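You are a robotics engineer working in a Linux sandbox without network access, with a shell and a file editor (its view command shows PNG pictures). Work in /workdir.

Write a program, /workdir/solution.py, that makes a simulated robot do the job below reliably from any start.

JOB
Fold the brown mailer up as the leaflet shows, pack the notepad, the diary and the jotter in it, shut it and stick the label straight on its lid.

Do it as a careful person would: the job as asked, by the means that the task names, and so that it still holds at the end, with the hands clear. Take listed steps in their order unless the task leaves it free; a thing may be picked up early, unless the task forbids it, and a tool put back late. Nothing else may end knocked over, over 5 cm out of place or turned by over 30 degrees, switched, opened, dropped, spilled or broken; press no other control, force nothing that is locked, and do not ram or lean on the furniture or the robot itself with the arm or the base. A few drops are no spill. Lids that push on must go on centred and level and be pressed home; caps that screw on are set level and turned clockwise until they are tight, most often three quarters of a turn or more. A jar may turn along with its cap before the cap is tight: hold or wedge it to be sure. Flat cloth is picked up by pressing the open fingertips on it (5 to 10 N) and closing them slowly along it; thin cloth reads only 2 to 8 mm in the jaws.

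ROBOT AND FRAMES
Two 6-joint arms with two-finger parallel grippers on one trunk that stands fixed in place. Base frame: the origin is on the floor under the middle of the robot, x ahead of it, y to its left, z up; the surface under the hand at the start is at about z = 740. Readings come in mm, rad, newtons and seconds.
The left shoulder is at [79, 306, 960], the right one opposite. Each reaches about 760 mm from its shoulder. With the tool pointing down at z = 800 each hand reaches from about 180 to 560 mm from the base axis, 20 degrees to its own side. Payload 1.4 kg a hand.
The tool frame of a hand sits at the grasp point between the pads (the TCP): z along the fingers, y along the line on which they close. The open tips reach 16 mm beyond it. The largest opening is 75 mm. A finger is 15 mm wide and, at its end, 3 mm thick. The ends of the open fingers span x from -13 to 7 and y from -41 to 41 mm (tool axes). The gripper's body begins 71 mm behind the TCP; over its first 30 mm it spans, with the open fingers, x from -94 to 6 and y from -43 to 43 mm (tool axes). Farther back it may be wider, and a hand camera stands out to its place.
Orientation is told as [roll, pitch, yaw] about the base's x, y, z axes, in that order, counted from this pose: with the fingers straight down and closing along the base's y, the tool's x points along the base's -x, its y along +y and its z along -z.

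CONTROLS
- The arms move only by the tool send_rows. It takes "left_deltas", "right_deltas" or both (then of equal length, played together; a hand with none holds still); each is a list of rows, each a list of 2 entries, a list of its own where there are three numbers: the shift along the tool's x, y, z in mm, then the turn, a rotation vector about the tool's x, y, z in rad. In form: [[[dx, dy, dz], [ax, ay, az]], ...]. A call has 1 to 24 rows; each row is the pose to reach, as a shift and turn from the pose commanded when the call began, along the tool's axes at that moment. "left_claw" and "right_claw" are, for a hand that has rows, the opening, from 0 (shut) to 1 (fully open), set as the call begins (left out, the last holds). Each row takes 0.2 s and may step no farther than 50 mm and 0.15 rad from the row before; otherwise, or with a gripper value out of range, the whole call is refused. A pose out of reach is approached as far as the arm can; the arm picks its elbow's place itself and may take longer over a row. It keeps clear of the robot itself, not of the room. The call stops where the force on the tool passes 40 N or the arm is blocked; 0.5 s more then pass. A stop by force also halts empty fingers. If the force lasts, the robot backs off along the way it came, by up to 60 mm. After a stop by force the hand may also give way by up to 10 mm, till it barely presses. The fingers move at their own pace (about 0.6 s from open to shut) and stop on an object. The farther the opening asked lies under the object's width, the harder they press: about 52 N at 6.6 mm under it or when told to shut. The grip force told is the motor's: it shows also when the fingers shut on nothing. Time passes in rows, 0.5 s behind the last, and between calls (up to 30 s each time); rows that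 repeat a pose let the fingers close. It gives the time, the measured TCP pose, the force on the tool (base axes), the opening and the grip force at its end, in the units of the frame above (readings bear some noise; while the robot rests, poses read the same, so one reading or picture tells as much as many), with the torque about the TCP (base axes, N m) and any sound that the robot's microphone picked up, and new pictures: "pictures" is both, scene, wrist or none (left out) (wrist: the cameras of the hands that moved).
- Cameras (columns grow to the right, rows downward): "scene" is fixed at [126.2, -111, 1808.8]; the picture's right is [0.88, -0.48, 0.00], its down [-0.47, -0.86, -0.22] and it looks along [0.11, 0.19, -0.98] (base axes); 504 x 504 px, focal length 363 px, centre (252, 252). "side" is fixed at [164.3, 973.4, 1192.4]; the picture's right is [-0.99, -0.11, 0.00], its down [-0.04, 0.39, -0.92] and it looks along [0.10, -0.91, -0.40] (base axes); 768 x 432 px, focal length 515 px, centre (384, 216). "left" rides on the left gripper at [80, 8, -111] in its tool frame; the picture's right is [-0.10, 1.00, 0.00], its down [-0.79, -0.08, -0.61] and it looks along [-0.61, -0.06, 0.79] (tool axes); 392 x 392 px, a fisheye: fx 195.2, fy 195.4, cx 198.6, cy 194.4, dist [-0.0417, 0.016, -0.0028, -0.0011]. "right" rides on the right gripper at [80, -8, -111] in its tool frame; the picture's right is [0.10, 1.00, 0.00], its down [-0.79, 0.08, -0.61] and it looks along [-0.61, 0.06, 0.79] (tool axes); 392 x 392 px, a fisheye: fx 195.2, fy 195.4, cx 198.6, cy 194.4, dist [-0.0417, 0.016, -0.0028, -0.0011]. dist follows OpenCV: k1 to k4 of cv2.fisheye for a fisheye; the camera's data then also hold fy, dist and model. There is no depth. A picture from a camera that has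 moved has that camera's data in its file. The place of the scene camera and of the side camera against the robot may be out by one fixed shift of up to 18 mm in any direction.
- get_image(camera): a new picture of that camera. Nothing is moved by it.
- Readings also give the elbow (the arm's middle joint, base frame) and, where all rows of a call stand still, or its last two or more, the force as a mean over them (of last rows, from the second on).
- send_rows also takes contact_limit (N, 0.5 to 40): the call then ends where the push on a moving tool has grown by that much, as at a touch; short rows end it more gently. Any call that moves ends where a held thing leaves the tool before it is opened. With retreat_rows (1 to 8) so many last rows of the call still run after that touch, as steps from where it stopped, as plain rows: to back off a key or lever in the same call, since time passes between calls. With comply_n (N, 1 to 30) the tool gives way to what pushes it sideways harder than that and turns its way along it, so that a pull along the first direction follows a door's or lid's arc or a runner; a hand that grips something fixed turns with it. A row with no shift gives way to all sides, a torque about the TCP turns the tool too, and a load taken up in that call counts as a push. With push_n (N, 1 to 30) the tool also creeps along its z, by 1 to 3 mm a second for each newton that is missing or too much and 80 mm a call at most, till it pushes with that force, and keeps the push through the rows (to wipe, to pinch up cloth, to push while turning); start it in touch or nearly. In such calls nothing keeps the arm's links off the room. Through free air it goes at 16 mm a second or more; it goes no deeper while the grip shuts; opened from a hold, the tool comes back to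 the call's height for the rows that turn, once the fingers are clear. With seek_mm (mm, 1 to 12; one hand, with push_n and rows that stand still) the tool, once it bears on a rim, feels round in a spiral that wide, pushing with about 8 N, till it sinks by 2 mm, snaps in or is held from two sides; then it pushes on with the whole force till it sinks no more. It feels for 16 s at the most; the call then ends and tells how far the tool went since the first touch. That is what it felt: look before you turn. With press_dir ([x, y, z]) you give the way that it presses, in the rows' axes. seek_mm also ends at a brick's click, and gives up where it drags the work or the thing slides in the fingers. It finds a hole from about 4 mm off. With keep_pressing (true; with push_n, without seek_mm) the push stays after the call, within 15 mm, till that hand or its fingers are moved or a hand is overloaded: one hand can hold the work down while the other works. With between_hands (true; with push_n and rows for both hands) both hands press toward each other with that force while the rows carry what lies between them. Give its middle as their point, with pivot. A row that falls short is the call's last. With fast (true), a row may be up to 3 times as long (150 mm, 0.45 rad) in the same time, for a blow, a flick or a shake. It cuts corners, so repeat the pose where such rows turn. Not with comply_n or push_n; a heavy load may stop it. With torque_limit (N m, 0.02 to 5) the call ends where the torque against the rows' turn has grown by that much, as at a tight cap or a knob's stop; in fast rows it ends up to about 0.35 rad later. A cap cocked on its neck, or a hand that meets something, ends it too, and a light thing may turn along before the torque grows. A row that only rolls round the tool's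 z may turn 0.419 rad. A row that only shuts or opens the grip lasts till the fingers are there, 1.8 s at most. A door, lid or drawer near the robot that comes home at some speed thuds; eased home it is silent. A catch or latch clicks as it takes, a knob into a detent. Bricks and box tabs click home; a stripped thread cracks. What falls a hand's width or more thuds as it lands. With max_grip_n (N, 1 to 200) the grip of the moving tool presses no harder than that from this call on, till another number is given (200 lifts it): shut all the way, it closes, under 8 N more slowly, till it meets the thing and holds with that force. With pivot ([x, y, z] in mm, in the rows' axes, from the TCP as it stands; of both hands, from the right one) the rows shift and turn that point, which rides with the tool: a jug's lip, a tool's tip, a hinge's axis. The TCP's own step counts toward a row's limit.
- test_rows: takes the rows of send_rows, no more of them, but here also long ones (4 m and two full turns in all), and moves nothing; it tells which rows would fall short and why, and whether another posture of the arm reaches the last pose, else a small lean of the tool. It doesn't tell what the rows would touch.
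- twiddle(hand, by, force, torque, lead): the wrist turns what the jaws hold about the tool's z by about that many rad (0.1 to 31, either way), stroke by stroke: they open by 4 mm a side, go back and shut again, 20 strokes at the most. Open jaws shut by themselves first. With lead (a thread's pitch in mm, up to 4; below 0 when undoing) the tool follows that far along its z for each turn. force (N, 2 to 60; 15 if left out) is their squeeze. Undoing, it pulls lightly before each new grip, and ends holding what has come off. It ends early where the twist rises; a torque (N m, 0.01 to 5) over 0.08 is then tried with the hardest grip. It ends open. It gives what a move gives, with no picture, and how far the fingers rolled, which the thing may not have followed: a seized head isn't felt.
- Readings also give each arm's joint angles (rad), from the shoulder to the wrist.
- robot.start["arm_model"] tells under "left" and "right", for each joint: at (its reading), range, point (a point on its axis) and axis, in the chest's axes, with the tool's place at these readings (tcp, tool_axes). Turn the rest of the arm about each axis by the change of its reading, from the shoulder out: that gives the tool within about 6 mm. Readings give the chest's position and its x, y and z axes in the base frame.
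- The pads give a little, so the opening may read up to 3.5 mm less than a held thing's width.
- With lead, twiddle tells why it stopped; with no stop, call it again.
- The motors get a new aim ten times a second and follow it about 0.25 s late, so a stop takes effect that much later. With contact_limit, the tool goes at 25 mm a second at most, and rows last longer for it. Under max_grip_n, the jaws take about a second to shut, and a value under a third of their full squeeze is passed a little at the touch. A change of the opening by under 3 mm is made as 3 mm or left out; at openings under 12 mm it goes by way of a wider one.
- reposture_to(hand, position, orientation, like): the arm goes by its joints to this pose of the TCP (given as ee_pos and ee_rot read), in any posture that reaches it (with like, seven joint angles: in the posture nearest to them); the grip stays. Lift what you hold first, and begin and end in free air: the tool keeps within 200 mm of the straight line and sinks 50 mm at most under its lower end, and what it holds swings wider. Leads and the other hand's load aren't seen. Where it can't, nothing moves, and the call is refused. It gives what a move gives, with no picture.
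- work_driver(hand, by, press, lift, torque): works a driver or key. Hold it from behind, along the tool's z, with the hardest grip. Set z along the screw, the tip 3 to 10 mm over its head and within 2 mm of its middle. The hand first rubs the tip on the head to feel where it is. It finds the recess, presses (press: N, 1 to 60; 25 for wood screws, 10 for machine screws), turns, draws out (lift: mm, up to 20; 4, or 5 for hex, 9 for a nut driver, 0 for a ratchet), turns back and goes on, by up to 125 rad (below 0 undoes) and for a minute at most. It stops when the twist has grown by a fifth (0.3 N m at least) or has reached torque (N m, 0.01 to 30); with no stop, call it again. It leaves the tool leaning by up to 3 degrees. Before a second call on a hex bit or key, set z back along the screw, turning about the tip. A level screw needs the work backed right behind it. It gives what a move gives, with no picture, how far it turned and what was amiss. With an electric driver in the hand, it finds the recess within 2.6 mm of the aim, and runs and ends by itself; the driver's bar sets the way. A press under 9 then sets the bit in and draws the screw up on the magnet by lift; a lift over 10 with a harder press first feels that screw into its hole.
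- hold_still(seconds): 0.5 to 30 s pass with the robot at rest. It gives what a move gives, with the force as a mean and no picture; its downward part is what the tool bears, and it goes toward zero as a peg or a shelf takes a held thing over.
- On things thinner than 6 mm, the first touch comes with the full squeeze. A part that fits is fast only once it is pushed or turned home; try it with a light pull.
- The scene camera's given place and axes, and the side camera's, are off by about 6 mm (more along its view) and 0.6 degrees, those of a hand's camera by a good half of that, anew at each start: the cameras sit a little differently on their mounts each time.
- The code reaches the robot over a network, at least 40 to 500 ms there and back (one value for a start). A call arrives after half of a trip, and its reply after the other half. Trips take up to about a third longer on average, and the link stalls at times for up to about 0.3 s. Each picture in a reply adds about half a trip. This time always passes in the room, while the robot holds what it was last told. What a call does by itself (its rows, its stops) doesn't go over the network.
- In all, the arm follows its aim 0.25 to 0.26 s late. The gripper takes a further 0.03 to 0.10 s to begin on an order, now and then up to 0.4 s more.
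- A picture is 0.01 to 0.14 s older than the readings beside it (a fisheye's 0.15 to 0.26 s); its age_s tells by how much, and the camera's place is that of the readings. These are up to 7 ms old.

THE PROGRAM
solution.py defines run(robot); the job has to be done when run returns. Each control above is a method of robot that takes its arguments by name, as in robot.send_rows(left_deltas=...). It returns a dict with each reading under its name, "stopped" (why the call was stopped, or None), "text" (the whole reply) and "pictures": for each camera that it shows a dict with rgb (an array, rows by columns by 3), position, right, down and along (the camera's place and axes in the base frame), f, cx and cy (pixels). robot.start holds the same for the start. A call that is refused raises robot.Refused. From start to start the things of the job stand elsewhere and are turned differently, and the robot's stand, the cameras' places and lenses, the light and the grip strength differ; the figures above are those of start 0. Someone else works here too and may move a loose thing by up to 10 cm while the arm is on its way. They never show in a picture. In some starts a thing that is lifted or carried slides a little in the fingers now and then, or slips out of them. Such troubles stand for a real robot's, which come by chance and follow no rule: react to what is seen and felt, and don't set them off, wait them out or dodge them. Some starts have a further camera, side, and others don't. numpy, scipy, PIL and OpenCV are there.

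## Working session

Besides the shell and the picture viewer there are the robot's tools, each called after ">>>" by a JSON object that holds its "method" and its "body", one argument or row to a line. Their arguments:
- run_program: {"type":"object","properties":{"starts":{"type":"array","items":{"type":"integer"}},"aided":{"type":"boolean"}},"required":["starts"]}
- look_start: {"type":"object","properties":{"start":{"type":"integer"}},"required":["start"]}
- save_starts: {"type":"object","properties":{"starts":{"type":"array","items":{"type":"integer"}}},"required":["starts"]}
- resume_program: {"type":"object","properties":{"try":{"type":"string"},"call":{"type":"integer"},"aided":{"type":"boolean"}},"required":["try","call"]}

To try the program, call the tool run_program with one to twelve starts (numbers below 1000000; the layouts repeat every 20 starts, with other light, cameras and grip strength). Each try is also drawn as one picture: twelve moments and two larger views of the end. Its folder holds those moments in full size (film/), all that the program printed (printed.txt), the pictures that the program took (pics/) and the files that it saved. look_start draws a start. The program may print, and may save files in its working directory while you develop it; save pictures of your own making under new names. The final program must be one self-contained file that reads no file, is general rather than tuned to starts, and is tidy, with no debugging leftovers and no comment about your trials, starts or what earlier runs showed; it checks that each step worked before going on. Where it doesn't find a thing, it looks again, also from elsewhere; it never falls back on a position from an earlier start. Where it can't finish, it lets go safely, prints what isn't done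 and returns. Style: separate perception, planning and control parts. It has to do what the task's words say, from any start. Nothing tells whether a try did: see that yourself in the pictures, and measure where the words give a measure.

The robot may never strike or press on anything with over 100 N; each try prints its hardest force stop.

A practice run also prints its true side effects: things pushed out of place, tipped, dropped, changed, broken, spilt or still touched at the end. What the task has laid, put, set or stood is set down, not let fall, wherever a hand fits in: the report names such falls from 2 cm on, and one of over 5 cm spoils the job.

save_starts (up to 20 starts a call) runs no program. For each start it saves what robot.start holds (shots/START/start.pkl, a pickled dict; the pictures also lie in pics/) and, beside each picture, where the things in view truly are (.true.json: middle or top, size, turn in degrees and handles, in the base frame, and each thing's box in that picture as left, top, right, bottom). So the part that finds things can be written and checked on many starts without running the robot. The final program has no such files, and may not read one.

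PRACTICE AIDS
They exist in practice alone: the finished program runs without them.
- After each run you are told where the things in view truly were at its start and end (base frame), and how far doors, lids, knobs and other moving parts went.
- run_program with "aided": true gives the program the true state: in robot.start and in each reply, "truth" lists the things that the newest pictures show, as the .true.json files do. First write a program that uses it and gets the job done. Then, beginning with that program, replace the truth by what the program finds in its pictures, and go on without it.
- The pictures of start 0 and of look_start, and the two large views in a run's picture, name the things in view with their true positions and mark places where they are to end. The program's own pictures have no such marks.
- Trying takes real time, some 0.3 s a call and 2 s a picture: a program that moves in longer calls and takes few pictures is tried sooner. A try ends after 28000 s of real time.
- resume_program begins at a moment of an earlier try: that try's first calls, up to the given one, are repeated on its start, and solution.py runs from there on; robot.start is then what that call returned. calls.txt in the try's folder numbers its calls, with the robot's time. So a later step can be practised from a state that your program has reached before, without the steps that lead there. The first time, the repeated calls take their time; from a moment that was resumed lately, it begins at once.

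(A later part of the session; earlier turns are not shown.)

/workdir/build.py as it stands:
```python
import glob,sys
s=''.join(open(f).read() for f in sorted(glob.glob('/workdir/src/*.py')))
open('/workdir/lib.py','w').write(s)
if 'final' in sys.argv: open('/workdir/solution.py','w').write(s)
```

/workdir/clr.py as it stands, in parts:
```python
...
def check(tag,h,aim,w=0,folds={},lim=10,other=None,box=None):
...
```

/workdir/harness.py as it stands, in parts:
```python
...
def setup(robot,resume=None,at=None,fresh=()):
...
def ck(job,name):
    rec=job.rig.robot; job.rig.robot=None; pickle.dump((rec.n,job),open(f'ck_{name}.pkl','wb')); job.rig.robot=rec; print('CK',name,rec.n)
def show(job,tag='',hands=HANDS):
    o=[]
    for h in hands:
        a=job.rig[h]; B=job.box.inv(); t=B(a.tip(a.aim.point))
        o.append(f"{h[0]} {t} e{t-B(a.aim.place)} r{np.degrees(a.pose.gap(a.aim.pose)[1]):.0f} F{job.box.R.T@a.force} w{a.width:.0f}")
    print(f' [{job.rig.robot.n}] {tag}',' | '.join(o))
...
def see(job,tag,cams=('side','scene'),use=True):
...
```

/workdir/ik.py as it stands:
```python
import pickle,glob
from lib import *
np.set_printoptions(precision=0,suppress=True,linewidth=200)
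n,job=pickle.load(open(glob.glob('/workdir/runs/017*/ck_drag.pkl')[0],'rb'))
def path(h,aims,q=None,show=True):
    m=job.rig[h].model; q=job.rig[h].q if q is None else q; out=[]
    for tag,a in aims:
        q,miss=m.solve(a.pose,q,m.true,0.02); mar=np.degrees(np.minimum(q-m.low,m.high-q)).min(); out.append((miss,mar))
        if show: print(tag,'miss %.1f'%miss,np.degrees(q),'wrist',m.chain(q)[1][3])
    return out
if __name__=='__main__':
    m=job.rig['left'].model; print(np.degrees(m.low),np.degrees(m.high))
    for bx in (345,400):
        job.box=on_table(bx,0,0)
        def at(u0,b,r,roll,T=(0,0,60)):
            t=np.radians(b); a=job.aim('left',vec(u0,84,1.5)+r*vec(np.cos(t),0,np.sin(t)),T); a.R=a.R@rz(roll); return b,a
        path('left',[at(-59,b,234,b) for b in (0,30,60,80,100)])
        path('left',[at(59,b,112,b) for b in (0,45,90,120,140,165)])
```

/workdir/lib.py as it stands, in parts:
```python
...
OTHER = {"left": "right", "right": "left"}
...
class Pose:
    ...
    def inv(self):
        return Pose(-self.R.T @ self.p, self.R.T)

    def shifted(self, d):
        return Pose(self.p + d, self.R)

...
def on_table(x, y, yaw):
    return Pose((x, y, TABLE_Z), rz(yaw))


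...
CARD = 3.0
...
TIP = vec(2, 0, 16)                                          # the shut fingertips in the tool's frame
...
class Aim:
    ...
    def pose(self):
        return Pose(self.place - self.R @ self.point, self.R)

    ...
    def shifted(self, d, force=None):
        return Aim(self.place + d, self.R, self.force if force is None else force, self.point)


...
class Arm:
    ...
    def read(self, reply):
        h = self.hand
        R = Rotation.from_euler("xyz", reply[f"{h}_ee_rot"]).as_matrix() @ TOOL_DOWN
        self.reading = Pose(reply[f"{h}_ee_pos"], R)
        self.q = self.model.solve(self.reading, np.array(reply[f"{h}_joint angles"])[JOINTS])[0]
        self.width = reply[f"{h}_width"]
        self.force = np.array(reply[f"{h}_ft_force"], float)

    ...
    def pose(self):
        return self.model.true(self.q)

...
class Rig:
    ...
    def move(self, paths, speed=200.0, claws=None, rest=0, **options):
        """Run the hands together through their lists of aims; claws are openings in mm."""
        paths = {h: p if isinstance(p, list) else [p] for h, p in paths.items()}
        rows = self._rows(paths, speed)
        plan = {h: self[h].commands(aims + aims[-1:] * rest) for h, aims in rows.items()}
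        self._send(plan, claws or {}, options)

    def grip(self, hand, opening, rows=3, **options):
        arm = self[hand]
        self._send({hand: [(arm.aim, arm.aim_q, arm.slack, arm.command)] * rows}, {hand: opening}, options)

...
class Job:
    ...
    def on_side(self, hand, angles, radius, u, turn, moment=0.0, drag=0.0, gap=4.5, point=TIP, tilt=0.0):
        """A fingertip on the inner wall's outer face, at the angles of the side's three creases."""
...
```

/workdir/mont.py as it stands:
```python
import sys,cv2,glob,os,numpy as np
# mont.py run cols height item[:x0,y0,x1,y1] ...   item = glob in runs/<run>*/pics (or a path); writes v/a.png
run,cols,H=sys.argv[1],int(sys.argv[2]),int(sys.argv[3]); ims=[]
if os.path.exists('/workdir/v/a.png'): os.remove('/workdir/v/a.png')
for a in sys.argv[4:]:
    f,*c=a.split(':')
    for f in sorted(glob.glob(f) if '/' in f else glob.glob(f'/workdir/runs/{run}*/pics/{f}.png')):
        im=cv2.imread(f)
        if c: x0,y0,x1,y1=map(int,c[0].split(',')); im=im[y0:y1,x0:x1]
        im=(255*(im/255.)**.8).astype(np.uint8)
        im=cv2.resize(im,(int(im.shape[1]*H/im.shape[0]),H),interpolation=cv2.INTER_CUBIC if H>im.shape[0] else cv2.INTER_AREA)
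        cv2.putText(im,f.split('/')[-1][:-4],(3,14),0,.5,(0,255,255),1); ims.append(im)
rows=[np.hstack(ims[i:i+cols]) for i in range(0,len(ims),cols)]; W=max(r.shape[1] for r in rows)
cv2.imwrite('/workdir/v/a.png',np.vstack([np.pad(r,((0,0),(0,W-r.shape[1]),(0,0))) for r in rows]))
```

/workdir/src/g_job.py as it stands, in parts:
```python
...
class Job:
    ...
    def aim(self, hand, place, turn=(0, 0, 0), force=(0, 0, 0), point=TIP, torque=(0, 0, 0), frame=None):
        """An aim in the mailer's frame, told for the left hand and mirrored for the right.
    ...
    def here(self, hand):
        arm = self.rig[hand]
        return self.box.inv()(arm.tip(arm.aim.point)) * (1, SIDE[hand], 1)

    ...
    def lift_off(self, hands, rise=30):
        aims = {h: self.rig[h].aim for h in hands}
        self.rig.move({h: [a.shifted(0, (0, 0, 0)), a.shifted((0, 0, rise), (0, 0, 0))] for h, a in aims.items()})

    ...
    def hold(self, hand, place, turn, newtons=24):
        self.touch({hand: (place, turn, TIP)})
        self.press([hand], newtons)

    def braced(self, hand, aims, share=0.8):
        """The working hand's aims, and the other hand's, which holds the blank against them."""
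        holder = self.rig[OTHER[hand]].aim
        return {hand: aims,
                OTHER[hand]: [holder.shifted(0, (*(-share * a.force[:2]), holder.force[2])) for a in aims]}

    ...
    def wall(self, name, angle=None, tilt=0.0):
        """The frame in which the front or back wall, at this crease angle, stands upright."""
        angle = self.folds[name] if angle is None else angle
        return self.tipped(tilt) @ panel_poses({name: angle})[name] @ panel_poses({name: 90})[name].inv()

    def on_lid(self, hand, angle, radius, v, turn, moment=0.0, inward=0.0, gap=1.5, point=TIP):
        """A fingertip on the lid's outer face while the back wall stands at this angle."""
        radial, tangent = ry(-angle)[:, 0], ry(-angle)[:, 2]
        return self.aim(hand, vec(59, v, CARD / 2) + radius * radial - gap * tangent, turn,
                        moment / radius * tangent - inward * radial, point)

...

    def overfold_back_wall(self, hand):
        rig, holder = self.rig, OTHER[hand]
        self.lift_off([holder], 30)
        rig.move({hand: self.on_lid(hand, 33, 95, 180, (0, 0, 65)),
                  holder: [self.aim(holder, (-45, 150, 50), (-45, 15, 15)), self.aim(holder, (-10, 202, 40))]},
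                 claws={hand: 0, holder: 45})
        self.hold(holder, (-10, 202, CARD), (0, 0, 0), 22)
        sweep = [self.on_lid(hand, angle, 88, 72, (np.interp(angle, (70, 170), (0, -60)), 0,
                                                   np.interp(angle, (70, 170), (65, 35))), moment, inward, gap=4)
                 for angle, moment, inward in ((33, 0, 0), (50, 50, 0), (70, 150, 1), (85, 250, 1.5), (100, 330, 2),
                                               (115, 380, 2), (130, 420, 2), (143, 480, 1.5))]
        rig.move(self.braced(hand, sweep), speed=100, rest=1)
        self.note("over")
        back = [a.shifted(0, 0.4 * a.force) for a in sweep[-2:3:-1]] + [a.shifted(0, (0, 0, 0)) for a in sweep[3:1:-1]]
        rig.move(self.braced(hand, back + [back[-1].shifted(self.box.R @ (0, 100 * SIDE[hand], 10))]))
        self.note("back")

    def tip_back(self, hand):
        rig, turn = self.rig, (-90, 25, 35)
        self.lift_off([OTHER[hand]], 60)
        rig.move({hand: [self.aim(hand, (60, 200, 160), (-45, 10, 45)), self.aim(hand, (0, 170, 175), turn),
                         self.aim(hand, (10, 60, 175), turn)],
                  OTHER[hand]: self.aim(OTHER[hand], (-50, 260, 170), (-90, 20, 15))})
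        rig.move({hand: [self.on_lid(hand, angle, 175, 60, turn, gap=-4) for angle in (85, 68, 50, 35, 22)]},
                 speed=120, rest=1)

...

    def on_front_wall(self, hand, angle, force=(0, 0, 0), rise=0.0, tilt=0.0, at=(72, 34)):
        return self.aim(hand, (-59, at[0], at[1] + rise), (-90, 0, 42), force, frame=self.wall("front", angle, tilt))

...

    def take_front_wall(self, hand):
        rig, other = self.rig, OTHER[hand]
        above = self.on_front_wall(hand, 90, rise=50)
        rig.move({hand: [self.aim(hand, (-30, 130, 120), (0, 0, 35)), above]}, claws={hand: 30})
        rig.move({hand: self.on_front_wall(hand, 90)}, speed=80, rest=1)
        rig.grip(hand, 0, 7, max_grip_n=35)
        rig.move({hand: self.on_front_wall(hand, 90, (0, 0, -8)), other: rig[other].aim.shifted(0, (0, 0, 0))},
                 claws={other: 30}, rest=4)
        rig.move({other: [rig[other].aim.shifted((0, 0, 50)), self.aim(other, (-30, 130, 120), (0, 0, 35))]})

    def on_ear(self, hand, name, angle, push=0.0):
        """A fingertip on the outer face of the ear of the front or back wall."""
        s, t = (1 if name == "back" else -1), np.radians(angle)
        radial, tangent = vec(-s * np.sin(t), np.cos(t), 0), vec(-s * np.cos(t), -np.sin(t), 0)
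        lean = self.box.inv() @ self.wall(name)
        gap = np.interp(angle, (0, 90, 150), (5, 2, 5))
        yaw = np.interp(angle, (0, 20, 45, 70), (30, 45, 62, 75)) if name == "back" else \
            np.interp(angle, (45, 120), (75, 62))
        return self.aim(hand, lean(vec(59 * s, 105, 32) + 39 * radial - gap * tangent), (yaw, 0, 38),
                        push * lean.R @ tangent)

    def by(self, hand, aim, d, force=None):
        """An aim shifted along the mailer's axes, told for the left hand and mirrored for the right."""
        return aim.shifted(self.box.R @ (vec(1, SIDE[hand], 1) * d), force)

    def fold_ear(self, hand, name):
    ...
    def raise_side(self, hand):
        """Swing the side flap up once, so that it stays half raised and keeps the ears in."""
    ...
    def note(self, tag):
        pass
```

```bash
cd /workdir
python3 - <<'E'
s=open('src/g_job.py').read()
old=s[s.index('    def overfold_back_wall('):s.index('    def tip_back(')]
new='''    def overfold_back_wall(self, hand):
        rig, holder = self.rig, OTHER[hand]
        rig.move({hand: [self.aim(hand, (100, 230, 130), (0, 0, 55)), self.on_lid(hand, 42, 85, 180, (0, 0, 65))],
                  holder: [self.aim(holder, (-45, 202, 110), (-45, 5, 15)), self.aim(holder, (-10, 202, 40))]},
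                 claws={hand: 0, holder: 45})
        self.hold(holder, (-10, 202, CARD), (0, 0, 0), 24)

        def on(angle, moment=0.0, inward=0.0):
            turn = (np.interp(angle, (70, 170), (0, -60)), 0, np.interp(angle, (70, 170), (65, 35)))
            return self.on_lid(hand, angle, 84, 72, turn, moment, inward, gap=4)

        sweep = [on(*step) for step in ((42, 0, 0), (55, 50, 0), (70, 150, 1), (85, 250, 1.5), (100, 330, 2),
                                        (115, 380, 2.2), (130, 430, 2.5), (140, 560, 3), (150, 850, 3.5))]
        rig.move(self.braced(hand, sweep), speed=100, rest=2)
        self.note("over")
        back = [on(*step) for step in ((140, 350, 2), (125, 230, 1), (110, 130, 0.5), (95, 30), (80,), (70,))]
        rig.move(self.braced(hand, back + [self.by(hand, back[-1], (0, 110, 10))]), speed=80)
        self.note("back")

'''
s=s.replace(old,new)
open('src/g_job.py','w').write(s)
E
python3 build.py
cat > solution.py <<'E'
import sys
sys.path.insert(0,'/workdir')
from harness import *
@guard
def run(robot):
    job,rec=setup(robot,('037','carried')); rig=job.rig
    A=job.aim; here=job.here; L,R='left','right'
    job.locate(); g=here(R)
    def held(ang,F=0,rise=0): return A(R,(-59,g[1],g[2]+rise),(-90,0,20),(0,0,-F),frame=job.wall('front',ang))
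    rig.move({R:[held(a,8) for a in (90,105,123)]},rest=1); job.note('over')
    rig.move({R:[held(105,6),held(85,3),held(72,0)]},rest=1); rig.grip(R,25,3); job.note('let go')
    rig.move({R:held(72,0,55)}); job.locate(); ck(job,'free')
    job.overfold_back_wall(L); job.lift_off([R],60); job.locate(); ck(job,'walls')
E

```

```text
(no output)
```

>>> {"method": "resume_program", "body": {
  "try": "runs/037_start15",
  "call": 88,
  "aided": true
}}

```text
start 15: the program ran to its end; ended at 176 s after 21 calls; force stops 0; side effects: none; picture: runs/060_start15/film.png
truly, at the start (base frame, mm): brown mailer middle [322.0, -11.0, 741.0], turned -82.0 degrees; notepad middle [342.0, 322.0, 748.0], turned -13.0 degrees; brown mailer inside top [326.0, -10.0, 743.0], turned -82.0 degrees; diary middle [472.0, 390.0, 748.0], turned 6.0 degrees; jotter middle [472.0, 270.0, 748.0], turned -127.0 degrees; label middle [506.0, -268.0, 815.0], turned -88.0 degrees; brown mailer front wall middle [235.0, -23.0, 741.0], turned to 0.0 degrees (shut 90.0, open 0.0); brown mailer left inner wall middle [295.0, 189.0, 741.0], turned to 0.0 degrees (shut 90.0, open 0.0); brown mailer right front ear middle [254.0, -153.0, 741.0], turned to -0.0 degrees (shut 90.0, open 0.0); brown mailer right outer wall middle [341.0, -147.0, 741.0], turned to 0.0 degrees (shut 90.0, open 0.0); brown mailer left wall top middle [299.0, 157.0, 741.0], turned to 0.0 degrees (shut 90.0, open 0.0); brown mailer left back ear middle [390.0, 131.0, 741.0], turned to 0.0 degrees (shut 90.0, open 0.0); brown mailer left front ear middle [219.0, 107.0, 741.0], turned to -0.0 degrees (shut 90.0, open 0.0); brown mailer back wall middle [410.0, 1.0, 741.0], turned to -0.0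 degrees (shut 90.0, open 0.0); brown mailer left outer wall middle [304.0, 125.0, 741.0], turned to 0.0 degrees (shut 90.0, open 0.0); brown mailer right wall top middle [345.0, -179.0, 741.0], turned to 0.0 degrees (shut 90.0, open 0.0)
truly, at the end (base frame, mm): brown mailer middle [385.0, 9.0, 742.0], turned -91.0 degrees; notepad middle [342.0, 322.0, 748.0], turned -13.0 degrees; brown mailer inside top [389.0, 9.0, 743.0], turned -91.0 degrees; diary middle [472.0, 390.0, 748.0], turned 6.0 degrees; jotter middle [473.0, 271.0, 748.0], turned -127.0 degrees; label middle [506.0, -268.0, 815.0], turned -88.0 degrees; brown mailer right inner wall middle [383.0, -193.0, 742.0], turned to 0.3 degrees (shut 90.0, open 0.0); brown mailer left lid wing middle [465.0, 126.0, 857.0], turned to 12.6 degrees (shut 90.0, open 0.0); brown mailer right wall top middle [383.0, -161.0, 742.0], turned to -0.3 degrees (shut 90.0, open 0.0); brown mailer left back ear middle [452.0, 139.0, 768.0], turned to -1.1 degrees (shut 90.0, open 0.0); brown mailer right outer wall middle [383.0, -129.0, 742.0], turned to 0.0 degrees (shut 90.0, open 0.0); brown mailer right front ear middle [312.0, -122.0, 766.0], turned to 1.0 degrees (shut 90.0, open 0.0); brown mailer right back ear middle [449.0, -123.0, 768.0], turned to -1.1 degrees (shut 90.0, open 0.0); brown mailer left inner wall middle [387.0, 210.0, 742.0], turned to 0.1 degrees (shut 90.0, open 0.0); brown mailer left wall top middle [387.0, 178.0, 742.0], turned to 0.2 degrees (shut 90.0, open 0.0); brown mailer right lid wing middle [467.0, -111.0, 856.0], turned to 0.2 degrees (shut 90.0, open 0.0)
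truly, parts that move: brown mailer front wall turns from 90 (shut) to 0 (open) degrees: 0 at the start, 0 to 120.8 on the way, 62.4 at the end; brown mailer left inner wall turns from 90 (shut) to 0 (open) degrees: 0 at the start, -0.1 to 0.1 on the way, 0.1 at the end; brown mailer right front ear turns from 90 (shut) to 0 (open) degrees: -0 at the start, -0 to 1 on the way, 1 at the end; brown mailer right outer wall turns from 90 (shut) to 0 (open) degrees: 0 at the start, 0 to 0.2 on the way, 0 at the end; brown mailer left wall top turns from 90 (shut) to 0 (open) degrees: 0 at the start, 0 to 0.2 on the way, 0.2 at the end; brown mailer left back ear turns from 90 (shut) to 0 (open) degrees: 0 at the start, -8.5 to 0.2 on the way, -1.1 at the end; brown mailer left front ear turns from 90 (shut) to 0 (open) degrees: -0 at the start, -0 to -0 on the way, 0 at the end; brown mailer back wall turns from 90 (shut) to 0 (open) degrees: -0 at the start, -0 to 141 on the way, 141 at the end
```

```bash
cd /workdir && cat runs/060*/log.txt; python3 mont.py 060 3 330 'p*_[olb]*_side:200,100,640,430'
```

```text
resumed at 88 off 0.2
  TRUE[90] loc [388.5   8.7   0.3] ypr [ 0.1  0.1 -0.1] back=58 front=89 Rfe=1 | ~Lo=1 Lw=13
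 [91] over l [-20.6 243.6 149.6] e[-2.1  0.9 -0.4] r0 F[3.  0.4 0.4] w0 | r [-32.3 -59.   29.7] e[8.9 1.4 0.8] r2 F[-5.2 -2.8  9.5] w3
  TRUE[92] over [388.5   8.7   0.4] ypr [ 0.1 -0.  -0.1] back=58 front=121 Rfe=1 | ~Lo=4 Lt=-8 Lw=13
 [94] let go l [-20.8 243.7 149.5] e[-2.4  1.  -0.5] r0 F[ 3.3  0.6 -0.1] w0 | r [-67.4 -58.9  33.9] e[1.7 1.5 1.4] r1 F[ 1.4  1.  -2. ] w25
  TRUE[95] let go [384.9   8.9   0.4] ypr [-0.6  0.1 -0.1] back=59 front=62 Rfe=1 | ~Lo=1 Lw=13
  TRUE[98] loc [384.9   8.9   0.4] ypr [-0.6  0.1 -0.1] back=59 front=62 Rfe=1 | ~Lo=1 Lw=13
CK free 98
 [103] over l [14.8 75.  44.9] e[26.5  3.  -2.1] r7 F[ 6.  -1.2  6. ] w0 | r [ -10.1 -203.     1.5] e[ 0.7 -0.4 -0.7] r1 F[ 1.1  1.9 20.6] w44
  TRUE[104] over [385.1   8.6   0.6] ypr [-0.7 -0.1  0.1] back=141 Lbe=-8 Lw=13 lid=6 Rbe=-8 Rfe=1 | ~front=62
 [105] back l [ 90.8 182.4  89.1] e[-0.7  0.4 -0. ] r0 F[-7.3 -3.3  1.4] w0 | r [ -10.5 -203.1    1.5] e[ 0.2 -0.5 -0.7] r0 F[-0.9  0.7 21.3] w44
  TRUE[106] back [385.    8.6   0.6] ypr [-0.6  0.1  0.1] Lbe=-1 Lw=13 Rbe=-1 Rfe=1 | ~back=77 front=62 lid=1
  TRUE[109] loc [384.9   8.5   0.7] ypr [-0.6  0.  -0. ] Lbe=-1 Lw=13 Rbe=-1 Rfe=1 | ~back=77 front=62 lid=1
CK walls 109
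```

```bash
cd /workdir && cat > solution.py <<'E'
import sys
sys.path.insert(0,'/workdir')
from harness import *
@guard
def run(robot):
    job,rec=setup(robot,('060',104)); rig=job.rig
    A=job.aim; here=job.here; L,R='left','right'
    def on(angle, moment=0.0, inward=0.0, r=84):
        turn = (np.interp(angle, (70, 170), (0, -60)), 0, np.interp(angle, (70, 170), (65, 35)))
        return job.on_lid(L, angle, r, 72, turn, moment, inward, gap=4)
    def polar():
        t=here(L); r=np.hypot(t[0]-59,t[2]-1.5); return r,np.degrees(np.arctan2(t[2]-1.5,t[0]-59))+np.degrees(4/r)
    for M in (800,900,1000,1100,1200):
        r,a=polar(); print('polar',r,a)
        if a>150: break
        rig.move(job.braced(L,[on(a+6,M,0.3*M/r,r)]),rest=1); job.note(f'M{M}')
    r,a=polar(); print('polar',r,a)
    back = [on(*step,r=r) for step in ((140, 350, 2), (125, 230, 1), (110, 130, 0.5), (95, 30,0), (80,0,0), (70,0,0))]
    rig.move(job.braced(L, back + [job.by(L, back[-1], (0, 110, 10))]), speed=80)
    job.lift_off([R],60); job.locate(); see(job,'w',(L,R),False); ck(job,'walls')
E

```

```text
(no output)
```

>>> {"method": "resume_program", "body": {
  "try": "runs/060_start15",
  "call": 104,
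  "aided": true
}}

```text
start 15: the program ran to its end; ended at 178 s after 8 calls; force stops 0; side effects: none; picture: runs/061_start15/film.png
truly, at the start (base frame, mm): brown mailer middle [322.0, -11.0, 741.0], turned -82.0 degrees; notepad middle [342.0, 322.0, 748.0], turned -13.0 degrees; brown mailer inside top [326.0, -10.0, 743.0], turned -82.0 degrees; diary middle [472.0, 390.0, 748.0], turned 6.0 degrees; jotter middle [472.0, 270.0, 748.0], turned -127.0 degrees; label middle [506.0, -268.0, 815.0], turned -88.0 degrees; brown mailer front wall middle [235.0, -23.0, 741.0], turned to 0.0 degrees (shut 90.0, open 0.0); brown mailer left inner wall middle [295.0, 189.0, 741.0], turned to 0.0 degrees (shut 90.0, open 0.0); brown mailer right front ear middle [254.0, -153.0, 741.0], turned to -0.0 degrees (shut 90.0, open 0.0); brown mailer right outer wall middle [341.0, -147.0, 741.0], turned to 0.0 degrees (shut 90.0, open 0.0); brown mailer left wall top middle [299.0, 157.0, 741.0], turned to 0.0 degrees (shut 90.0, open 0.0); brown mailer left back ear middle [390.0, 131.0, 741.0], turned to 0.0 degrees (shut 90.0, open 0.0); brown mailer left front ear middle [219.0, 107.0, 741.0], turned to -0.0 degrees (shut 90.0, open 0.0); brown mailer back wall middle [410.0, 1.0, 741.0], turned to -0.0 degrees (shut 90.0, open 0.0); brown mailer left outer wall middle [304.0, 125.0, 741.0], turned to 0.0 degrees (shut 90.0, open 0.0); brown mailer right wall top middle [345.0, -179.0, 741.0], turned to 0.0 degrees (shut 90.0, open 0.0)
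truly, at the end (base frame, mm): brown mailer middle [324.0, 6.0, 742.0], turned -75.0 degrees; notepad middle [342.0, 322.0, 748.0], turned -13.0 degrees; brown mailer inside top [328.0, 7.0, 743.0], turned -75.0 degrees; diary middle [472.0, 390.0, 748.0], turned 6.0 degrees; jotter middle [473.0, 271.0, 748.0], turned -127.0 degrees; label middle [506.0, -268.0, 815.0], turned -88.0 degrees; brown mailer right inner wall middle [377.0, -189.0, 741.0], turned to 0.3 degrees (shut 90.0, open 0.0); brown mailer right wall top middle [368.0, -158.0, 742.0], turned to -0.3 degrees (shut 90.0, open 0.0); brown mailer right outer wall middle [360.0, -127.0, 742.0], turned to 0.0 degrees (shut 90.0, open 0.0); brown mailer right front ear middle [289.0, -139.0, 766.0], turned to 1.0 degrees (shut 90.0, open 0.0); brown mailer right back ear middle [422.0, -103.0, 768.0], turned to -0.8 degrees (shut 90.0, open 0.0); brown mailer left lid wing middle [373.0, 141.0, 856.0], turned to 15.3 degrees (shut 90.0, open 0.0); brown mailer right lid wing middle [439.0, -86.0, 855.0], turned to 0.2 degrees (shut 90.0, open 0.0); brown mailer left back ear middle [354.0, 150.0, 768.0], turned to -0.7 degrees (shut 90.0, open 0.0); brown mailer lid middle [408.0, 29.0, 854.0], turned to 0.3 degrees (shut 90.0, open 0.0); label feeder middle [544.0, -267.0, 777.0], turned -88.0 degrees
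truly, parts that move: brown mailer front wall turns from 90 (shut) to 0 (open) degrees: 0 at the start, 0 to 120.8 on the way, 62.4 at the end; brown mailer left inner wall turns from 90 (shut) to 0 (open) degrees: 0 at the start, -0.1 to 0 on the way, -0.1 at the end; brown mailer right front ear turns from 90 (shut) to 0 (open) degrees: -0 at the start, -0 to 1 on the way, 1 at the end; brown mailer right outer wall turns from 90 (shut) to 0 (open) degrees: 0 at the start, 0 to 0.2 on the way, 0 at the end; brown mailer left wall top turns from 90 (shut) to 0 (open) degrees: 0 at the start, 0 to 0.2 on the way, 0.2 at the end; brown mailer left back ear turns from 90 (shut) to 0 (open) degrees: 0 at the start, -8.5 to 0.2 on the way, -0.7 at the end; brown mailer left front ear turns from 90 (shut) to 0 (open) degrees: -0 at the start, -0 to -0 on the way, 0 at the end; brown mailer back wall turns from 90 (shut) to 0 (open) degrees: -0 at the start, -0 to 141 on the way, 93.2 at the end
```

```bash
cd /workdir && cat runs/061*/log.txt; python3 mont.py 061 3 330 'p*_[Ml]*_side:200,100,640,430' 'p*_w_*'
```

```text
resumed at 104 off 0.4
polar 61.93941184725644 139.2787803630288
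 [105] M800 l [-12.2  91.5   7.8] e[-22.6  19.5 -32.3] r7 F[-0.3  1.5  1.9] w0 | r [  -8.2 -203.5    1.5] e[ 2.6 -0.9 -0.7] r1 F[-2.7  0.2 20.7] w44
  TRUE[106] M800 [326.1   6.3   0.6] ypr [14.6 -0.   0.1] back=93 Lbe=-1 Lw=14 Rbe=-1 Rfe=1 | ~front=62
polar 71.45793687545317 178.17495680013096
polar 71.45793687545317 178.17495680013096
  TRUE[110] loc [324.2   6.    0.6] ypr [15. -0. -0.] Lbe=-1 Lw=15 Rbe=-1 Rfe=1 | ~back=76 front=62
  TRUE[112] w [324.2   6.    0.6] ypr [15. -0. -0.] Lbe=-1 Lw=15 Rbe=-1 Rfe=1 | ~back=76 front=62
CK walls 112
```

View /workdir/v/a.png

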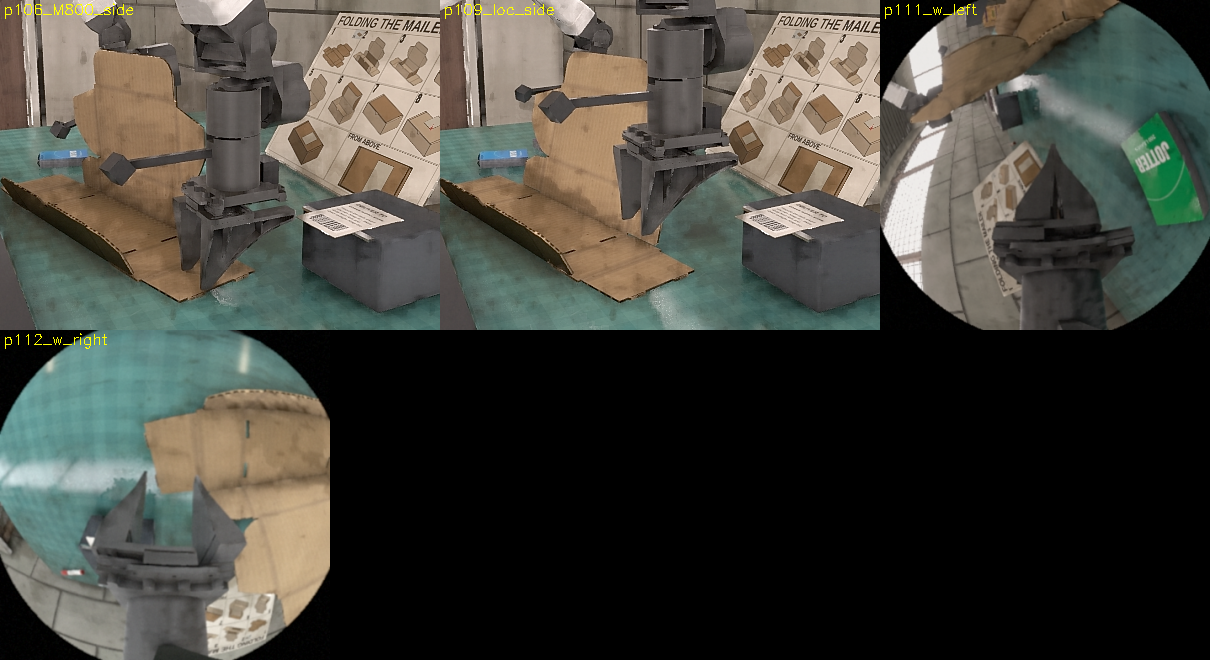

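```bash
cd /workdir
cat > t22.py <<'E'
from clr import *
job.box=on_table(385,9,0); L,R='left','right'
for place,turn,w in (((-10,202,3),(0,0,0),45),((-18,200,3),(-50,0,12),75),((-12,203,3),(-60,0,15),75),((-15,200,3),(50,0,0),75),((-10,203,3),(60,0,8),75)):
    print(place,turn)
    a=job.aim(R,place,turn)
    print(job.box.inv()(a.pose(np.array([TIP+(0,w/2,0),TIP-(0,w/2,0)]))))
    for b in (60,90,110,130,152):
        o=check(f' back {b}',R,a,w,{'back':b,'front':62},lim=12)
    P=job.box.inv()(np.vstack(list(o.values()))); P=P[P[:,2]<85]; print(f'     v {P[:,1].min():.0f} u {P[:,0].min():.0f}..{P[:,0].max():.0f}')
E
python3 t22.py
```

```text
(-10, 202, 3) (0, 0, 0)
[[ -10. -180.    3.]
 [ -10. -224.    3.]]
 back 60 r  J4:48 
 back 90 r  J4:48 
 back 110 r  J4:48 f+/Rbe:7 plate/Rw:12
 back 130 r  J4:48 f+/Rbe:7 f+/Rw:9 plate/Rw:12
 back 152 r  J4:48 f+/Rbe:11
     v -249 u -13..86
(-18, 200, 3) (-50, 0, 12)
[[ -47. -176.    8.]
 [  11. -224.   -2.]]
 back 60 r  J4:55 f-/Ri:8
 back 90 r  J4:55 f-/Ri:8 plate/Rw:10
 back 110 r  J4:55 f+/Rw:4 f-/Ri:8 plate/Rw:0 motor/Rw:10
 back 130 r  J4:55 f+/Rw:-0 f-/Ri:8 plate/Rw:7
 back 152 r  J4:55 f+/Rw:2 f-/Ri:8
     v -257 u -67..91
(-12, 203, 3) (-60, 0, 15)
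[[ -44. -185.    8.]
 [  20. -221.   -2.]]
 back 60 r  J4:56 f-/Ri:7
 back 90 r  J4:56 f-/Ri:7 plate/Rw:11
 back 110 r  J4:56 f-/Ri:7 plate/Rw:-1
 back 130 r  J4:56 f+/Rw:0 f-/Ri:7 plate/Rw:10
 back 152 r  J4:56 f+/Rw:6 f-/Ri:7
     v -255 u -67..88
(-15, 200, 3) (50, 0, 0)
[[  14. -176.    3.]
 [ -44. -224.    3.]]
 back 60 r  J4:52 
 back 90 r  J4:52 
 back 110 r  J4:52 
 back 130 r  J4:52 f+/Rbe:12 cam/Rw:11
 back 152 r  J4:52 f+/Rbe:8
     v -313 u -64..94
(-10, 203, 3) (60, 0, 8)
[[  22. -184.    6.]
 [ -42. -222.    0.]]
 back 60 r  J6:51 f-/Ri:11
 back 90 r  J6:51 f-/Ri:11
 back 110 r  J6:51 f-/Ri:11
 back 130 r  J6:51 f-/Ri:11 cam/Rw:11
 back 152 r  J6:51 f-/Ri:11
     v -327 u -65..92
```

```bash
cd /workdir && python3 - <<'E'
s=open('src/g_job.py').read()
old=s[s.index('    def overfold_back_wall('):s.index('    def tip_back(')]
new='''    def overfold_back_wall(self, hand):
        rig, holder, anchor = self.rig, OTHER[hand], (48, 0, 0)
        rig.move({hand: [self.aim(hand, (100, 230, 130), (0, 0, 55)), self.on_lid(hand, 42, 92, 180, (0, 0, 65))],
                  holder: [self.aim(holder, (-45, 200, 110), (0, 5, 10)), self.aim(holder, (-15, 200, 40), anchor)]},
                 claws={hand: 0, holder: 70})
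        self.hold(holder, (-15, 200, CARD), anchor, 28)

        def on(angle, moment=0.0):
            turn = (np.interp(angle, (70, 170), (0, -60)), 0, np.interp(angle, (70, 170), (65, 35)))
            return self.on_lid(hand, angle, 92, 72, turn, moment, gap=4)

        def reached():
            u, _, z = self.here(hand) - (59, 0, CARD / 2)
            return np.degrees(np.arctan2(z, u) + 4 / np.hypot(u, z))

        rig.move(self.braced(hand, [on(*step) for step in ((42,), (55, 50), (70, 150), (85, 280), (100, 400),
                                                           (115, 470), (130, 540))]), speed=100, rest=1)
        for moment in (680, 800, 900, 1000, 1100):
            self.note(f"{moment}_{reached():.0f}")
            if reached() > 149:
                break
            rig.move(self.braced(hand, [on(reached() + 4, moment)]), rest=1)
        back = [on(*step) for step in ((140, 350), (125, 230), (110, 130), (95, 30), (80,), (70,))]
        rig.move(self.braced(hand, back + [self.by(hand, back[-1], (0, 110, 10))]), speed=80)
        self.note("back")

'''
s=s.replace(old,new)
open('src/g_job.py','w').write(s)
E
python3 build.py
cat > solution.py <<'E'
import sys
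sys.path.insert(0,'/workdir')
from harness import *
@guard
def run(robot):
    job,rec=setup(robot,('060','free')); rig=job.rig
    A=job.aim; here=job.here; L,R='left','right'
    job.overfold_back_wall(L); job.lift_off([R],60); job.locate(); ck(job,'walls')
E

```

```text
(no output)
```

>>> {"method": "resume_program", "body": {
  "try": "runs/060_start15",
  "call": 98,
  "aided": true
}}

```text
start 15: the program ran to its end; ended at 179 s after 13 calls; force stops 0; side effects: none; picture: runs/062_start15/film.png
truly, at the start (base frame, mm): brown mailer middle [322.0, -11.0, 741.0], turned -82.0 degrees; notepad middle [342.0, 322.0, 748.0], turned -13.0 degrees; brown mailer inside top [326.0, -10.0, 743.0], turned -82.0 degrees; diary middle [472.0, 390.0, 748.0], turned 6.0 degrees; jotter middle [472.0, 270.0, 748.0], turned -127.0 degrees; label middle [506.0, -268.0, 815.0], turned -88.0 degrees; brown mailer front wall middle [235.0, -23.0, 741.0], turned to 0.0 degrees (shut 90.0, open 0.0); brown mailer left inner wall middle [295.0, 189.0, 741.0], turned to 0.0 degrees (shut 90.0, open 0.0); brown mailer right front ear middle [254.0, -153.0, 741.0], turned to -0.0 degrees (shut 90.0, open 0.0); brown mailer right outer wall middle [341.0, -147.0, 741.0], turned to 0.0 degrees (shut 90.0, open 0.0); brown mailer left wall top middle [299.0, 157.0, 741.0], turned to 0.0 degrees (shut 90.0, open 0.0); brown mailer left back ear middle [390.0, 131.0, 741.0], turned to 0.0 degrees (shut 90.0, open 0.0); brown mailer left front ear middle [219.0, 107.0, 741.0], turned to -0.0 degrees (shut 90.0, open 0.0); brown mailer back wall middle [410.0, 1.0, 741.0], turned to -0.0 degrees (shut 90.0, open 0.0); brown mailer left outer wall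 middle [304.0, 125.0, 741.0], turned to 0.0 degrees (shut 90.0, open 0.0); brown mailer right wall top middle [345.0, -179.0, 741.0], turned to 0.0 degrees (shut 90.0, open 0.0)
truly, at the end (base frame, mm): brown mailer middle [385.0, 9.0, 741.0], turned -91.0 degrees; notepad middle [342.0, 322.0, 748.0], turned -13.0 degrees; brown mailer inside top [389.0, 9.0, 743.0], turned -91.0 degrees; diary middle [472.0, 390.0, 748.0], turned 6.0 degrees; jotter middle [473.0, 271.0, 748.0], turned -127.0 degrees; label middle [506.0, -268.0, 815.0], turned -88.0 degrees; brown mailer right inner wall middle [383.0, -193.0, 742.0], turned to 0.4 degrees (shut 90.0, open 0.0); brown mailer left lid wing middle [453.0, 125.0, 857.0], turned to 16.2 degrees (shut 90.0, open 0.0); brown mailer right wall top middle [383.0, -161.0, 742.0], turned to -0.4 degrees (shut 90.0, open 0.0); brown mailer left back ear middle [452.0, 139.0, 769.0], turned to -1.0 degrees (shut 90.0, open 0.0); brown mailer right front ear middle [312.0, -122.0, 766.0], turned to 1.0 degrees (shut 90.0, open 0.0); brown mailer right outer wall middle [384.0, -129.0, 742.0], turned to 0.0 degrees (shut 90.0, open 0.0); brown mailer right back ear middle [448.0, -123.0, 769.0], turned to -1.0 degrees (shut 90.0, open 0.0); brown mailer right lid wing middle [456.0, -111.0, 857.0], turned to 0.2 degrees (shut 90.0, open 0.0); brown mailer left inner wall middle [388.0, 210.0, 742.0], turned to -0.1 degrees (shut 90.0, open 0.0); brown mailer left wall top middle [387.0, 178.0, 742.0], turned to -0.0 degrees (shut 90.0, open 0.0)
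truly, parts that move: brown mailer front wall turns from 90 (shut) to 0 (open) degrees: 0 at the start, 0 to 120.8 on the way, 62.4 at the end; brown mailer left inner wall turns from 90 (shut) to 0 (open) degrees: 0 at the start, -0.1 to 0 on the way, -0.1 at the end; brown mailer right front ear turns from 90 (shut) to 0 (open) degrees: -0 at the start, -0 to 1 on the way, 1 at the end; brown mailer right outer wall turns from 90 (shut) to 0 (open) degrees: 0 at the start, 0 to 0.2 on the way, 0 at the end; brown mailer left wall top turns from 90 (shut) to 0 (open) degrees: 0 at the start, 0 to 0 on the way, -0 at the end; brown mailer left back ear turns from 90 (shut) to 0 (open) degrees: 0 at the start, -3 to 0.2 on the way, -1 at the end; brown mailer left front ear turns from 90 (shut) to 0 (open) degrees: -0 at the start, -0 to -0 on the way, 0 at the end; brown mailer back wall turns from 90 (shut) to 0 (open) degrees: -0 at the start, -0 to 58.8 on the way, 58.8 at the end
```

```bash
cd /workdir && cat runs/062*/log.txt
```

```text
resumed at 98 off 0.0
 [103] 680_139 l [-13.   72.7  70.1] e[-15.9   0.7  -4.5] r3 F[3.1 0.2 1.6] w0 | r [ -15.1 -202.     1.3] e[ 1.  -1.2 -0.5] r1 F[-0.7  1.4 24.9] w69
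  TRUE[104] 680_139 [385.4   8.7   0.8] ypr [-0.8  0.  -0. ] Lbe=-3 Lw=16 lid=10 Rbe=-3 Rfe=1 | ~back=138 front=62
 [105] 800_150 l [-27.9  73.4  56.3] e[-16.1   1.4  -4.1] r3 F[4.9 0.1 3.6] w0 | r [ -15.1 -202.     1.3] e[ 1.  -1.2 -0.5] r1 F[-2.   0.2 25.5] w69
  TRUE[106] 800_150 [385.4   8.7   0.8] ypr [-0.7 -0.1 -0. ] Lw=16 lid=24 Rbe=-8 Rfe=1 | ~back=141 front=62 Lbe=-3
 [107] back l [ 93.8 182.7  95.9] e[-0.4  0.7 -0.7] r0 F[-8.8 -2.9  1. ] w0 | r [ -16.5 -202.4    1.1] e[-0.4 -1.7 -0.8] r1 F[ 2.4  0.5 26.2] w69
  TRUE[108] back [385.3   8.6   0.9] ypr [-0.7 -0.1  0. ] Lbe=-1 Lw=16 Rbe=-1 Rfe=1 | ~back=79 front=62 lid=9
  TRUE[111] loc [385.3   8.5   0.6] ypr [-0.7 -0.1 -0.1] Lbe=-1 Lw=16 Rbe=-1 Rfe=1 | ~back=79 front=62 lid=9
CK walls 111
```

```bash
cd /workdir
python3 - <<'E'
s=open('src/g_job.py').read()
s=s.replace("tilt=0.0, at=(72, 34))","tilt=0.0, at=(36, 34))")
old=s[s.index('    def take_front_wall('):s.index('    def on_ear(')]
new='''    def take_front_wall(self, hand):
        rig, angle = self.rig, self.folds["front"]
        rig.move({hand: [self.aim(hand, (-40, 130, 130), (-45, 10, 35)), self.on_front_wall(hand, angle, rise=50)]},
                 claws={hand: 30})
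        rig.move({hand: self.on_front_wall(hand, angle)}, speed=80, rest=1)
        rig.grip(hand, 0, 7, max_grip_n=45)
        rig.move({hand: [self.on_front_wall(hand, angle, (0, 0, -8)), self.on_front_wall(hand, 90, (0, 0, -8))]}, rest=1)

'''
s=s.replace(old,new)
open('src/g_job.py','w').write(s)
E
python3 build.py
cat > solution.py <<'E'
import sys
sys.path.insert(0,'/workdir')
from harness import *
@guard
def run(robot):
    job,rec=setup(robot,('062','walls')); rig=job.rig
    A=job.aim; here=job.here; L,R='left','right'
    rig.move({L:A(L,(0,240,150),(0,0,35))})
    job.take_front_wall(R); job.locate(); ck(job,'taken')
    job.fold_ear(L,'front'); job.fold_ear(L,'back'); job.locate(); ck(job,'ears')
    job.raise_side(L); job.locate(); ck(job,'side')
E

```

```text
(no output)
```

>>> {"method": "resume_program", "body": {
  "try": "runs/062_start15",
  "call": 111,
  "aided": true
}}

```text
start 15: the program ran to its end; ended at 228 s after 30 calls; force stops 0; side effects: order box front is still touched; picture: runs/063_start15/film.png
truly, at the start (base frame, mm): brown mailer middle [322.0, -11.0, 741.0], turned -82.0 degrees; notepad middle [342.0, 322.0, 748.0], turned -13.0 degrees; brown mailer inside top [326.0, -10.0, 743.0], turned -82.0 degrees; diary middle [472.0, 390.0, 748.0], turned 6.0 degrees; jotter middle [472.0, 270.0, 748.0], turned -127.0 degrees; label middle [506.0, -268.0, 815.0], turned -88.0 degrees; brown mailer front wall middle [235.0, -23.0, 741.0], turned to 0.0 degrees (shut 90.0, open 0.0); brown mailer left inner wall middle [295.0, 189.0, 741.0], turned to 0.0 degrees (shut 90.0, open 0.0); brown mailer right front ear middle [254.0, -153.0, 741.0], turned to -0.0 degrees (shut 90.0, open 0.0);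 brown mailer right outer wall middle [341.0, -147.0, 741.0], turned to 0.0 degrees (shut 90.0, open 0.0); brown mailer left wall top middle [299.0, 157.0, 741.0], turned to 0.0 degrees (shut 90.0, open 0.0); brown mailer left back ear middle [390.0, 131.0, 741.0], turned to 0.0 degrees (shut 90.0, open 0.0); brown mailer left front ear middle [219.0, 107.0, 741.0], turned to -0.0 degrees (shut 90.0, open 0.0); brown mailer back wall middle [410.0, 1.0, 741.0], turned to -0.0 degrees (shut 90.0, open 0.0); brown mailer left outer wall middle [304.0, 125.0, 741.0], turned to 0.0 degrees (shut 90.0, open 0.0); brown mailer right wall top middle [345.0, -179.0, 741.0], turned to 0.0 degrees (shut 90.0, open 0.0)
truly, at the end (base frame, mm): brown mailer middle [388.0, 2.0, 741.0], turned -93.0 degrees; notepad middle [342.0, 322.0, 748.0], turned -13.0 degrees; brown mailer inside top [392.0, 2.0, 743.0], turned -93.0 degrees; diary middle [472.0, 390.0, 748.0], turned 6.0 degrees; jotter middle [473.0, 271.0, 748.0], turned -127.0 degrees; label middle [506.0, -268.0, 815.0], turned -88.0 degrees; brown mailer front wall middle [328.0, 5.0, 770.0], turned to 88.7 degrees (shut 90.0, open 0.0); brown mailer right front ear middle [322.0, -125.0, 769.0], turned to 1.0 degrees (shut 90.0, open 0.0); brown mailer right outer wall middle [381.0, -135.0, 742.0], turned to 0.1 degrees (shut 90.0, open 0.0); brown mailer left inner wall middle [397.0, 181.0, 803.0], turned to 1.4 degrees (shut 90.0, open 0.0); brown mailer back wall middle [458.0, -1.0, 768.0], turned to 66.4 degrees (shut 90.0, open 0.0); brown mailer right wall top middle [379.0, -167.0, 742.0], turned to -0.4 degrees (shut 90.0, open 0.0); brown mailer left front ear middle [360.0, 110.0, 770.0], turned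 to 88.2 degrees (shut 90.0, open 0.0); brown mailer right back ear middle [451.0, -132.0, 767.0], turned to -1.0 degrees (shut 90.0, open 0.0); brown mailer left wall top middle [396.0, 157.0, 781.0], turned to 1.3 degrees (shut 90.0, open 0.0); brown mailer lid middle [486.0, -3.0, 850.0], turned to 7.7 degrees (shut 90.0, open 0.0)
truly, parts that move: brown mailer front wall turns from 90 (shut) to 0 (open) degrees: 0 at the start, 0 to 88.7 on the way, 88.7 at the end; brown mailer left inner wall turns from 90 (shut) to 0 (open) degrees: 0 at the start, -0.1 to 7.4 on the way, 1.4 at the end; brown mailer right front ear turns from 90 (shut) to 0 (open) degrees: -0 at the start, -0 to 1 on the way, 1 at the end; brown mailer right outer wall turns from 90 (shut) to 0 (open) degrees: 0 at the start, 0 to 0.2 on the way, 0.1 at the end; brown mailer left wall top turns from 90 (shut) to 0 (open) degrees: 0 at the start, 0 to 8.2 on the way, 1.3 at the end; brown mailer left back ear turns from 90 (shut) to 0 (open) degrees: 0 at the start, -3 to 140.7 on the way, 86.8 at the end; brown mailer left front ear turns from 90 (shut) to 0 (open) degrees: -0 at the start, -0 to 166.9 on the way, 88.2 at the end; brown mailer back wall turns from 90 (shut) to 0 (open) degrees: -0 at the start, -0 to 79 on the way, 66.4 at the end
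```

```bash
cd /workdir && cat runs/063*/log.txt
```

```text
resumed at 111 off 0.1
  TRUE[118] loc [384.8   8.9   0.6] ypr [-1.  -0.  -0.1] back=78 front=88 Lw=16 lid=9 Rbe=-1 Rfe=1 | ~Lbe=-1
CK taken 118
 [120] ear l [-41.   73.   31.3] e[-1.5  1.6 -1.3] r0 F[ 4.1  3.1 -2.6] w0 | r [-53.2 -34.8  36.6] e[5.2 1.9 2.6] r1 F[-2.7 -0.9  9.7] w3
  TRUE[121] ear [384.8   9.    0.5] ypr [-0.8 -0.1  0.1] back=78 front=88 Lbe=-1 Lfe=167 Lw=16 Rfe=1 | ~lid=9 Rbe=-1
 [124] ear l [47.3 72.4 36.6] e[2. 1. 1.] r1 F[-4.8  1.7  1.8] w0 | r [-53.1 -34.8  36.6] e[5.3 1.9 2.6] r1 F[-3.1 -0.7  8.6] w3
  TRUE[125] ear [384.6   9.1   0.6] ypr [-0.7 -0.1  0.1] back=65 front=88 Lbe=141 Lfe=88 Lw=14 lid=8 Rfe=1 | ~Rbe=-1
  TRUE[128] loc [384.6   9.1   0.5] ypr [-0.8 -0.   0.1] back=66 front=88 Lbe=73 Lfe=88 Lw=14 Rfe=1 | ~lid=8 Rbe=-1
CK ears 128
 [130] lifted l [-32.  250.2  26.6] e[-2.   0.2 -1.4] r0 F[-0.   1.2  2. ] w0 | r [-42.5 -32.9  93.7] e[2.  1.9 1.9] r1 F[-1.2  0.7 -1.7] w3
  TRUE[131] lifted [387.6   8.4  29.2] ypr [-0.9 27.3 -0.6] back=66 front=62 Lfe=88 Lo=1 Rbe=-1 Rfe=1 | ~Lbe=73 Lw=14 lid=8
 [134] under l [-26.1 208.4  28.6] e[1.9 2.3 1.9] r0 F[-4.7  0.2  2.7] w0 | r [-58.8 -41.3  35. ] e[ 5.1 -6.5 -1.2] r2 F[ 0.1 -2.4 15.4] w3
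  TRUE[135] under [387.3   1.    0.5] ypr [-3.1  0.  -0.1] back=66 front=81 Lbe=73 Lfe=88 Li=7 Lo=11 Lt=8 Rfe=1 | ~Lw=14 lid=8 Rbe=-1
 [136] raised l [-12.8 104.5 105.7] e[-2.8 -8.2  3.2] r2 F[ 3.1  1.2 -0.7] w0 | r [-59.4 -39.8  35.7] e[ 4.4 -5.  -0.6] r2 F[ 0.3 -5.1 13.7] w3
  TRUE[137] raised [387.1   1.    0.5] ypr [-3.  0. -0.] back=66 front=80 Lbe=87 Lfe=88 Li=6 Lo=84 Lt=7 Lw=14 Rfe=1 | ~lid=8 Rbe=-1
  TRUE[141] loc [387.9   2.3   0.5] ypr [-3. -0. -0.] back=66 front=89 Lfe=88 Li=1 Lt=1 lid=8 Rbe=-1 Rfe=1 | ~Lbe=87 Lo=40 Lw=14
CK side 141
```

```bash
cd /workdir && cat > solution.py <<'E'
import sys
sys.path.insert(0,'/workdir')
from harness import *
@guard
def run(robot):
    job,rec=setup(robot,('063','ears')); rig=job.rig
    A=job.aim; here=job.here; L,R='left','right'
    on=lambda a,M=0,v=72: job.on_lid(L,a,92,v,(0,0,65),M,gap=4)
    rig.move({L:[A(L,(90,220,120),(20,0,50)),on(52,0,180),on(52)]},claws={L:0})
    rig.move(job.braced(L,[on(66,30),on(80,100),on(93,200),on(80,40),on(68),on(66,0,180)]),speed=80); job.locate(); ck(job,'nudged')
    hand,holder,low=L,R,(0,8,48); self=job
    at = self.here(holder)[1:]
    rig.move({holder: self.on_front_wall(holder, 90, at=at)})
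    rig.move({hand: [self.aim(hand, (-30, 260, 90), low), self.aim(hand, (-30, 250, 28), low)],
              holder: self.on_front_wall(holder, 62, tilt=28, at=at)}, speed=120, rest=1)
    rig.move({hand: self.aim(hand, (-30, 206, 27), low)}, speed=80, rest=1)
    sweep = [self.on_side(hand, (angle, 0, 0), r, u, turn, moment) for angle, r,u, turn, moment in (
        (17, 36,-28, low, 200), (35, 34,-22, low, 220), (60,30, -15, (0, 12, 44), 260), (88,24, -10, (0, 20, 32), 300))]
    rig.move({hand: sweep[0].shifted(0, (0, 0, 0)), holder: self.on_front_wall(holder, 86, rise=-1, at=at)}, speed=80, rest=1)
    rig.move({hand: sweep[0], holder: self.on_front_wall(holder, 90, (0, 0, -22), at=at)}, rest=1)
    rig.move(self.braced(hand, sweep), speed=100, rest=1); show(job); job.locate(); ck(job,'up')
    for ang,turn,M in (((90,25,12),(0,20,25),240),((90,50,14),(0,20,15),260),((90,75,16),(0,20,5),280),((90,90,25),(0,20,0),280),((90,90,50),(0,20,-8),280)):
        rig.move(self.braced(L,[job.on_side(L,ang,24,-10,turn,M,0.3)]),speed=40,rest=1); job.note('roll')
E

```

```text
(no output)
```

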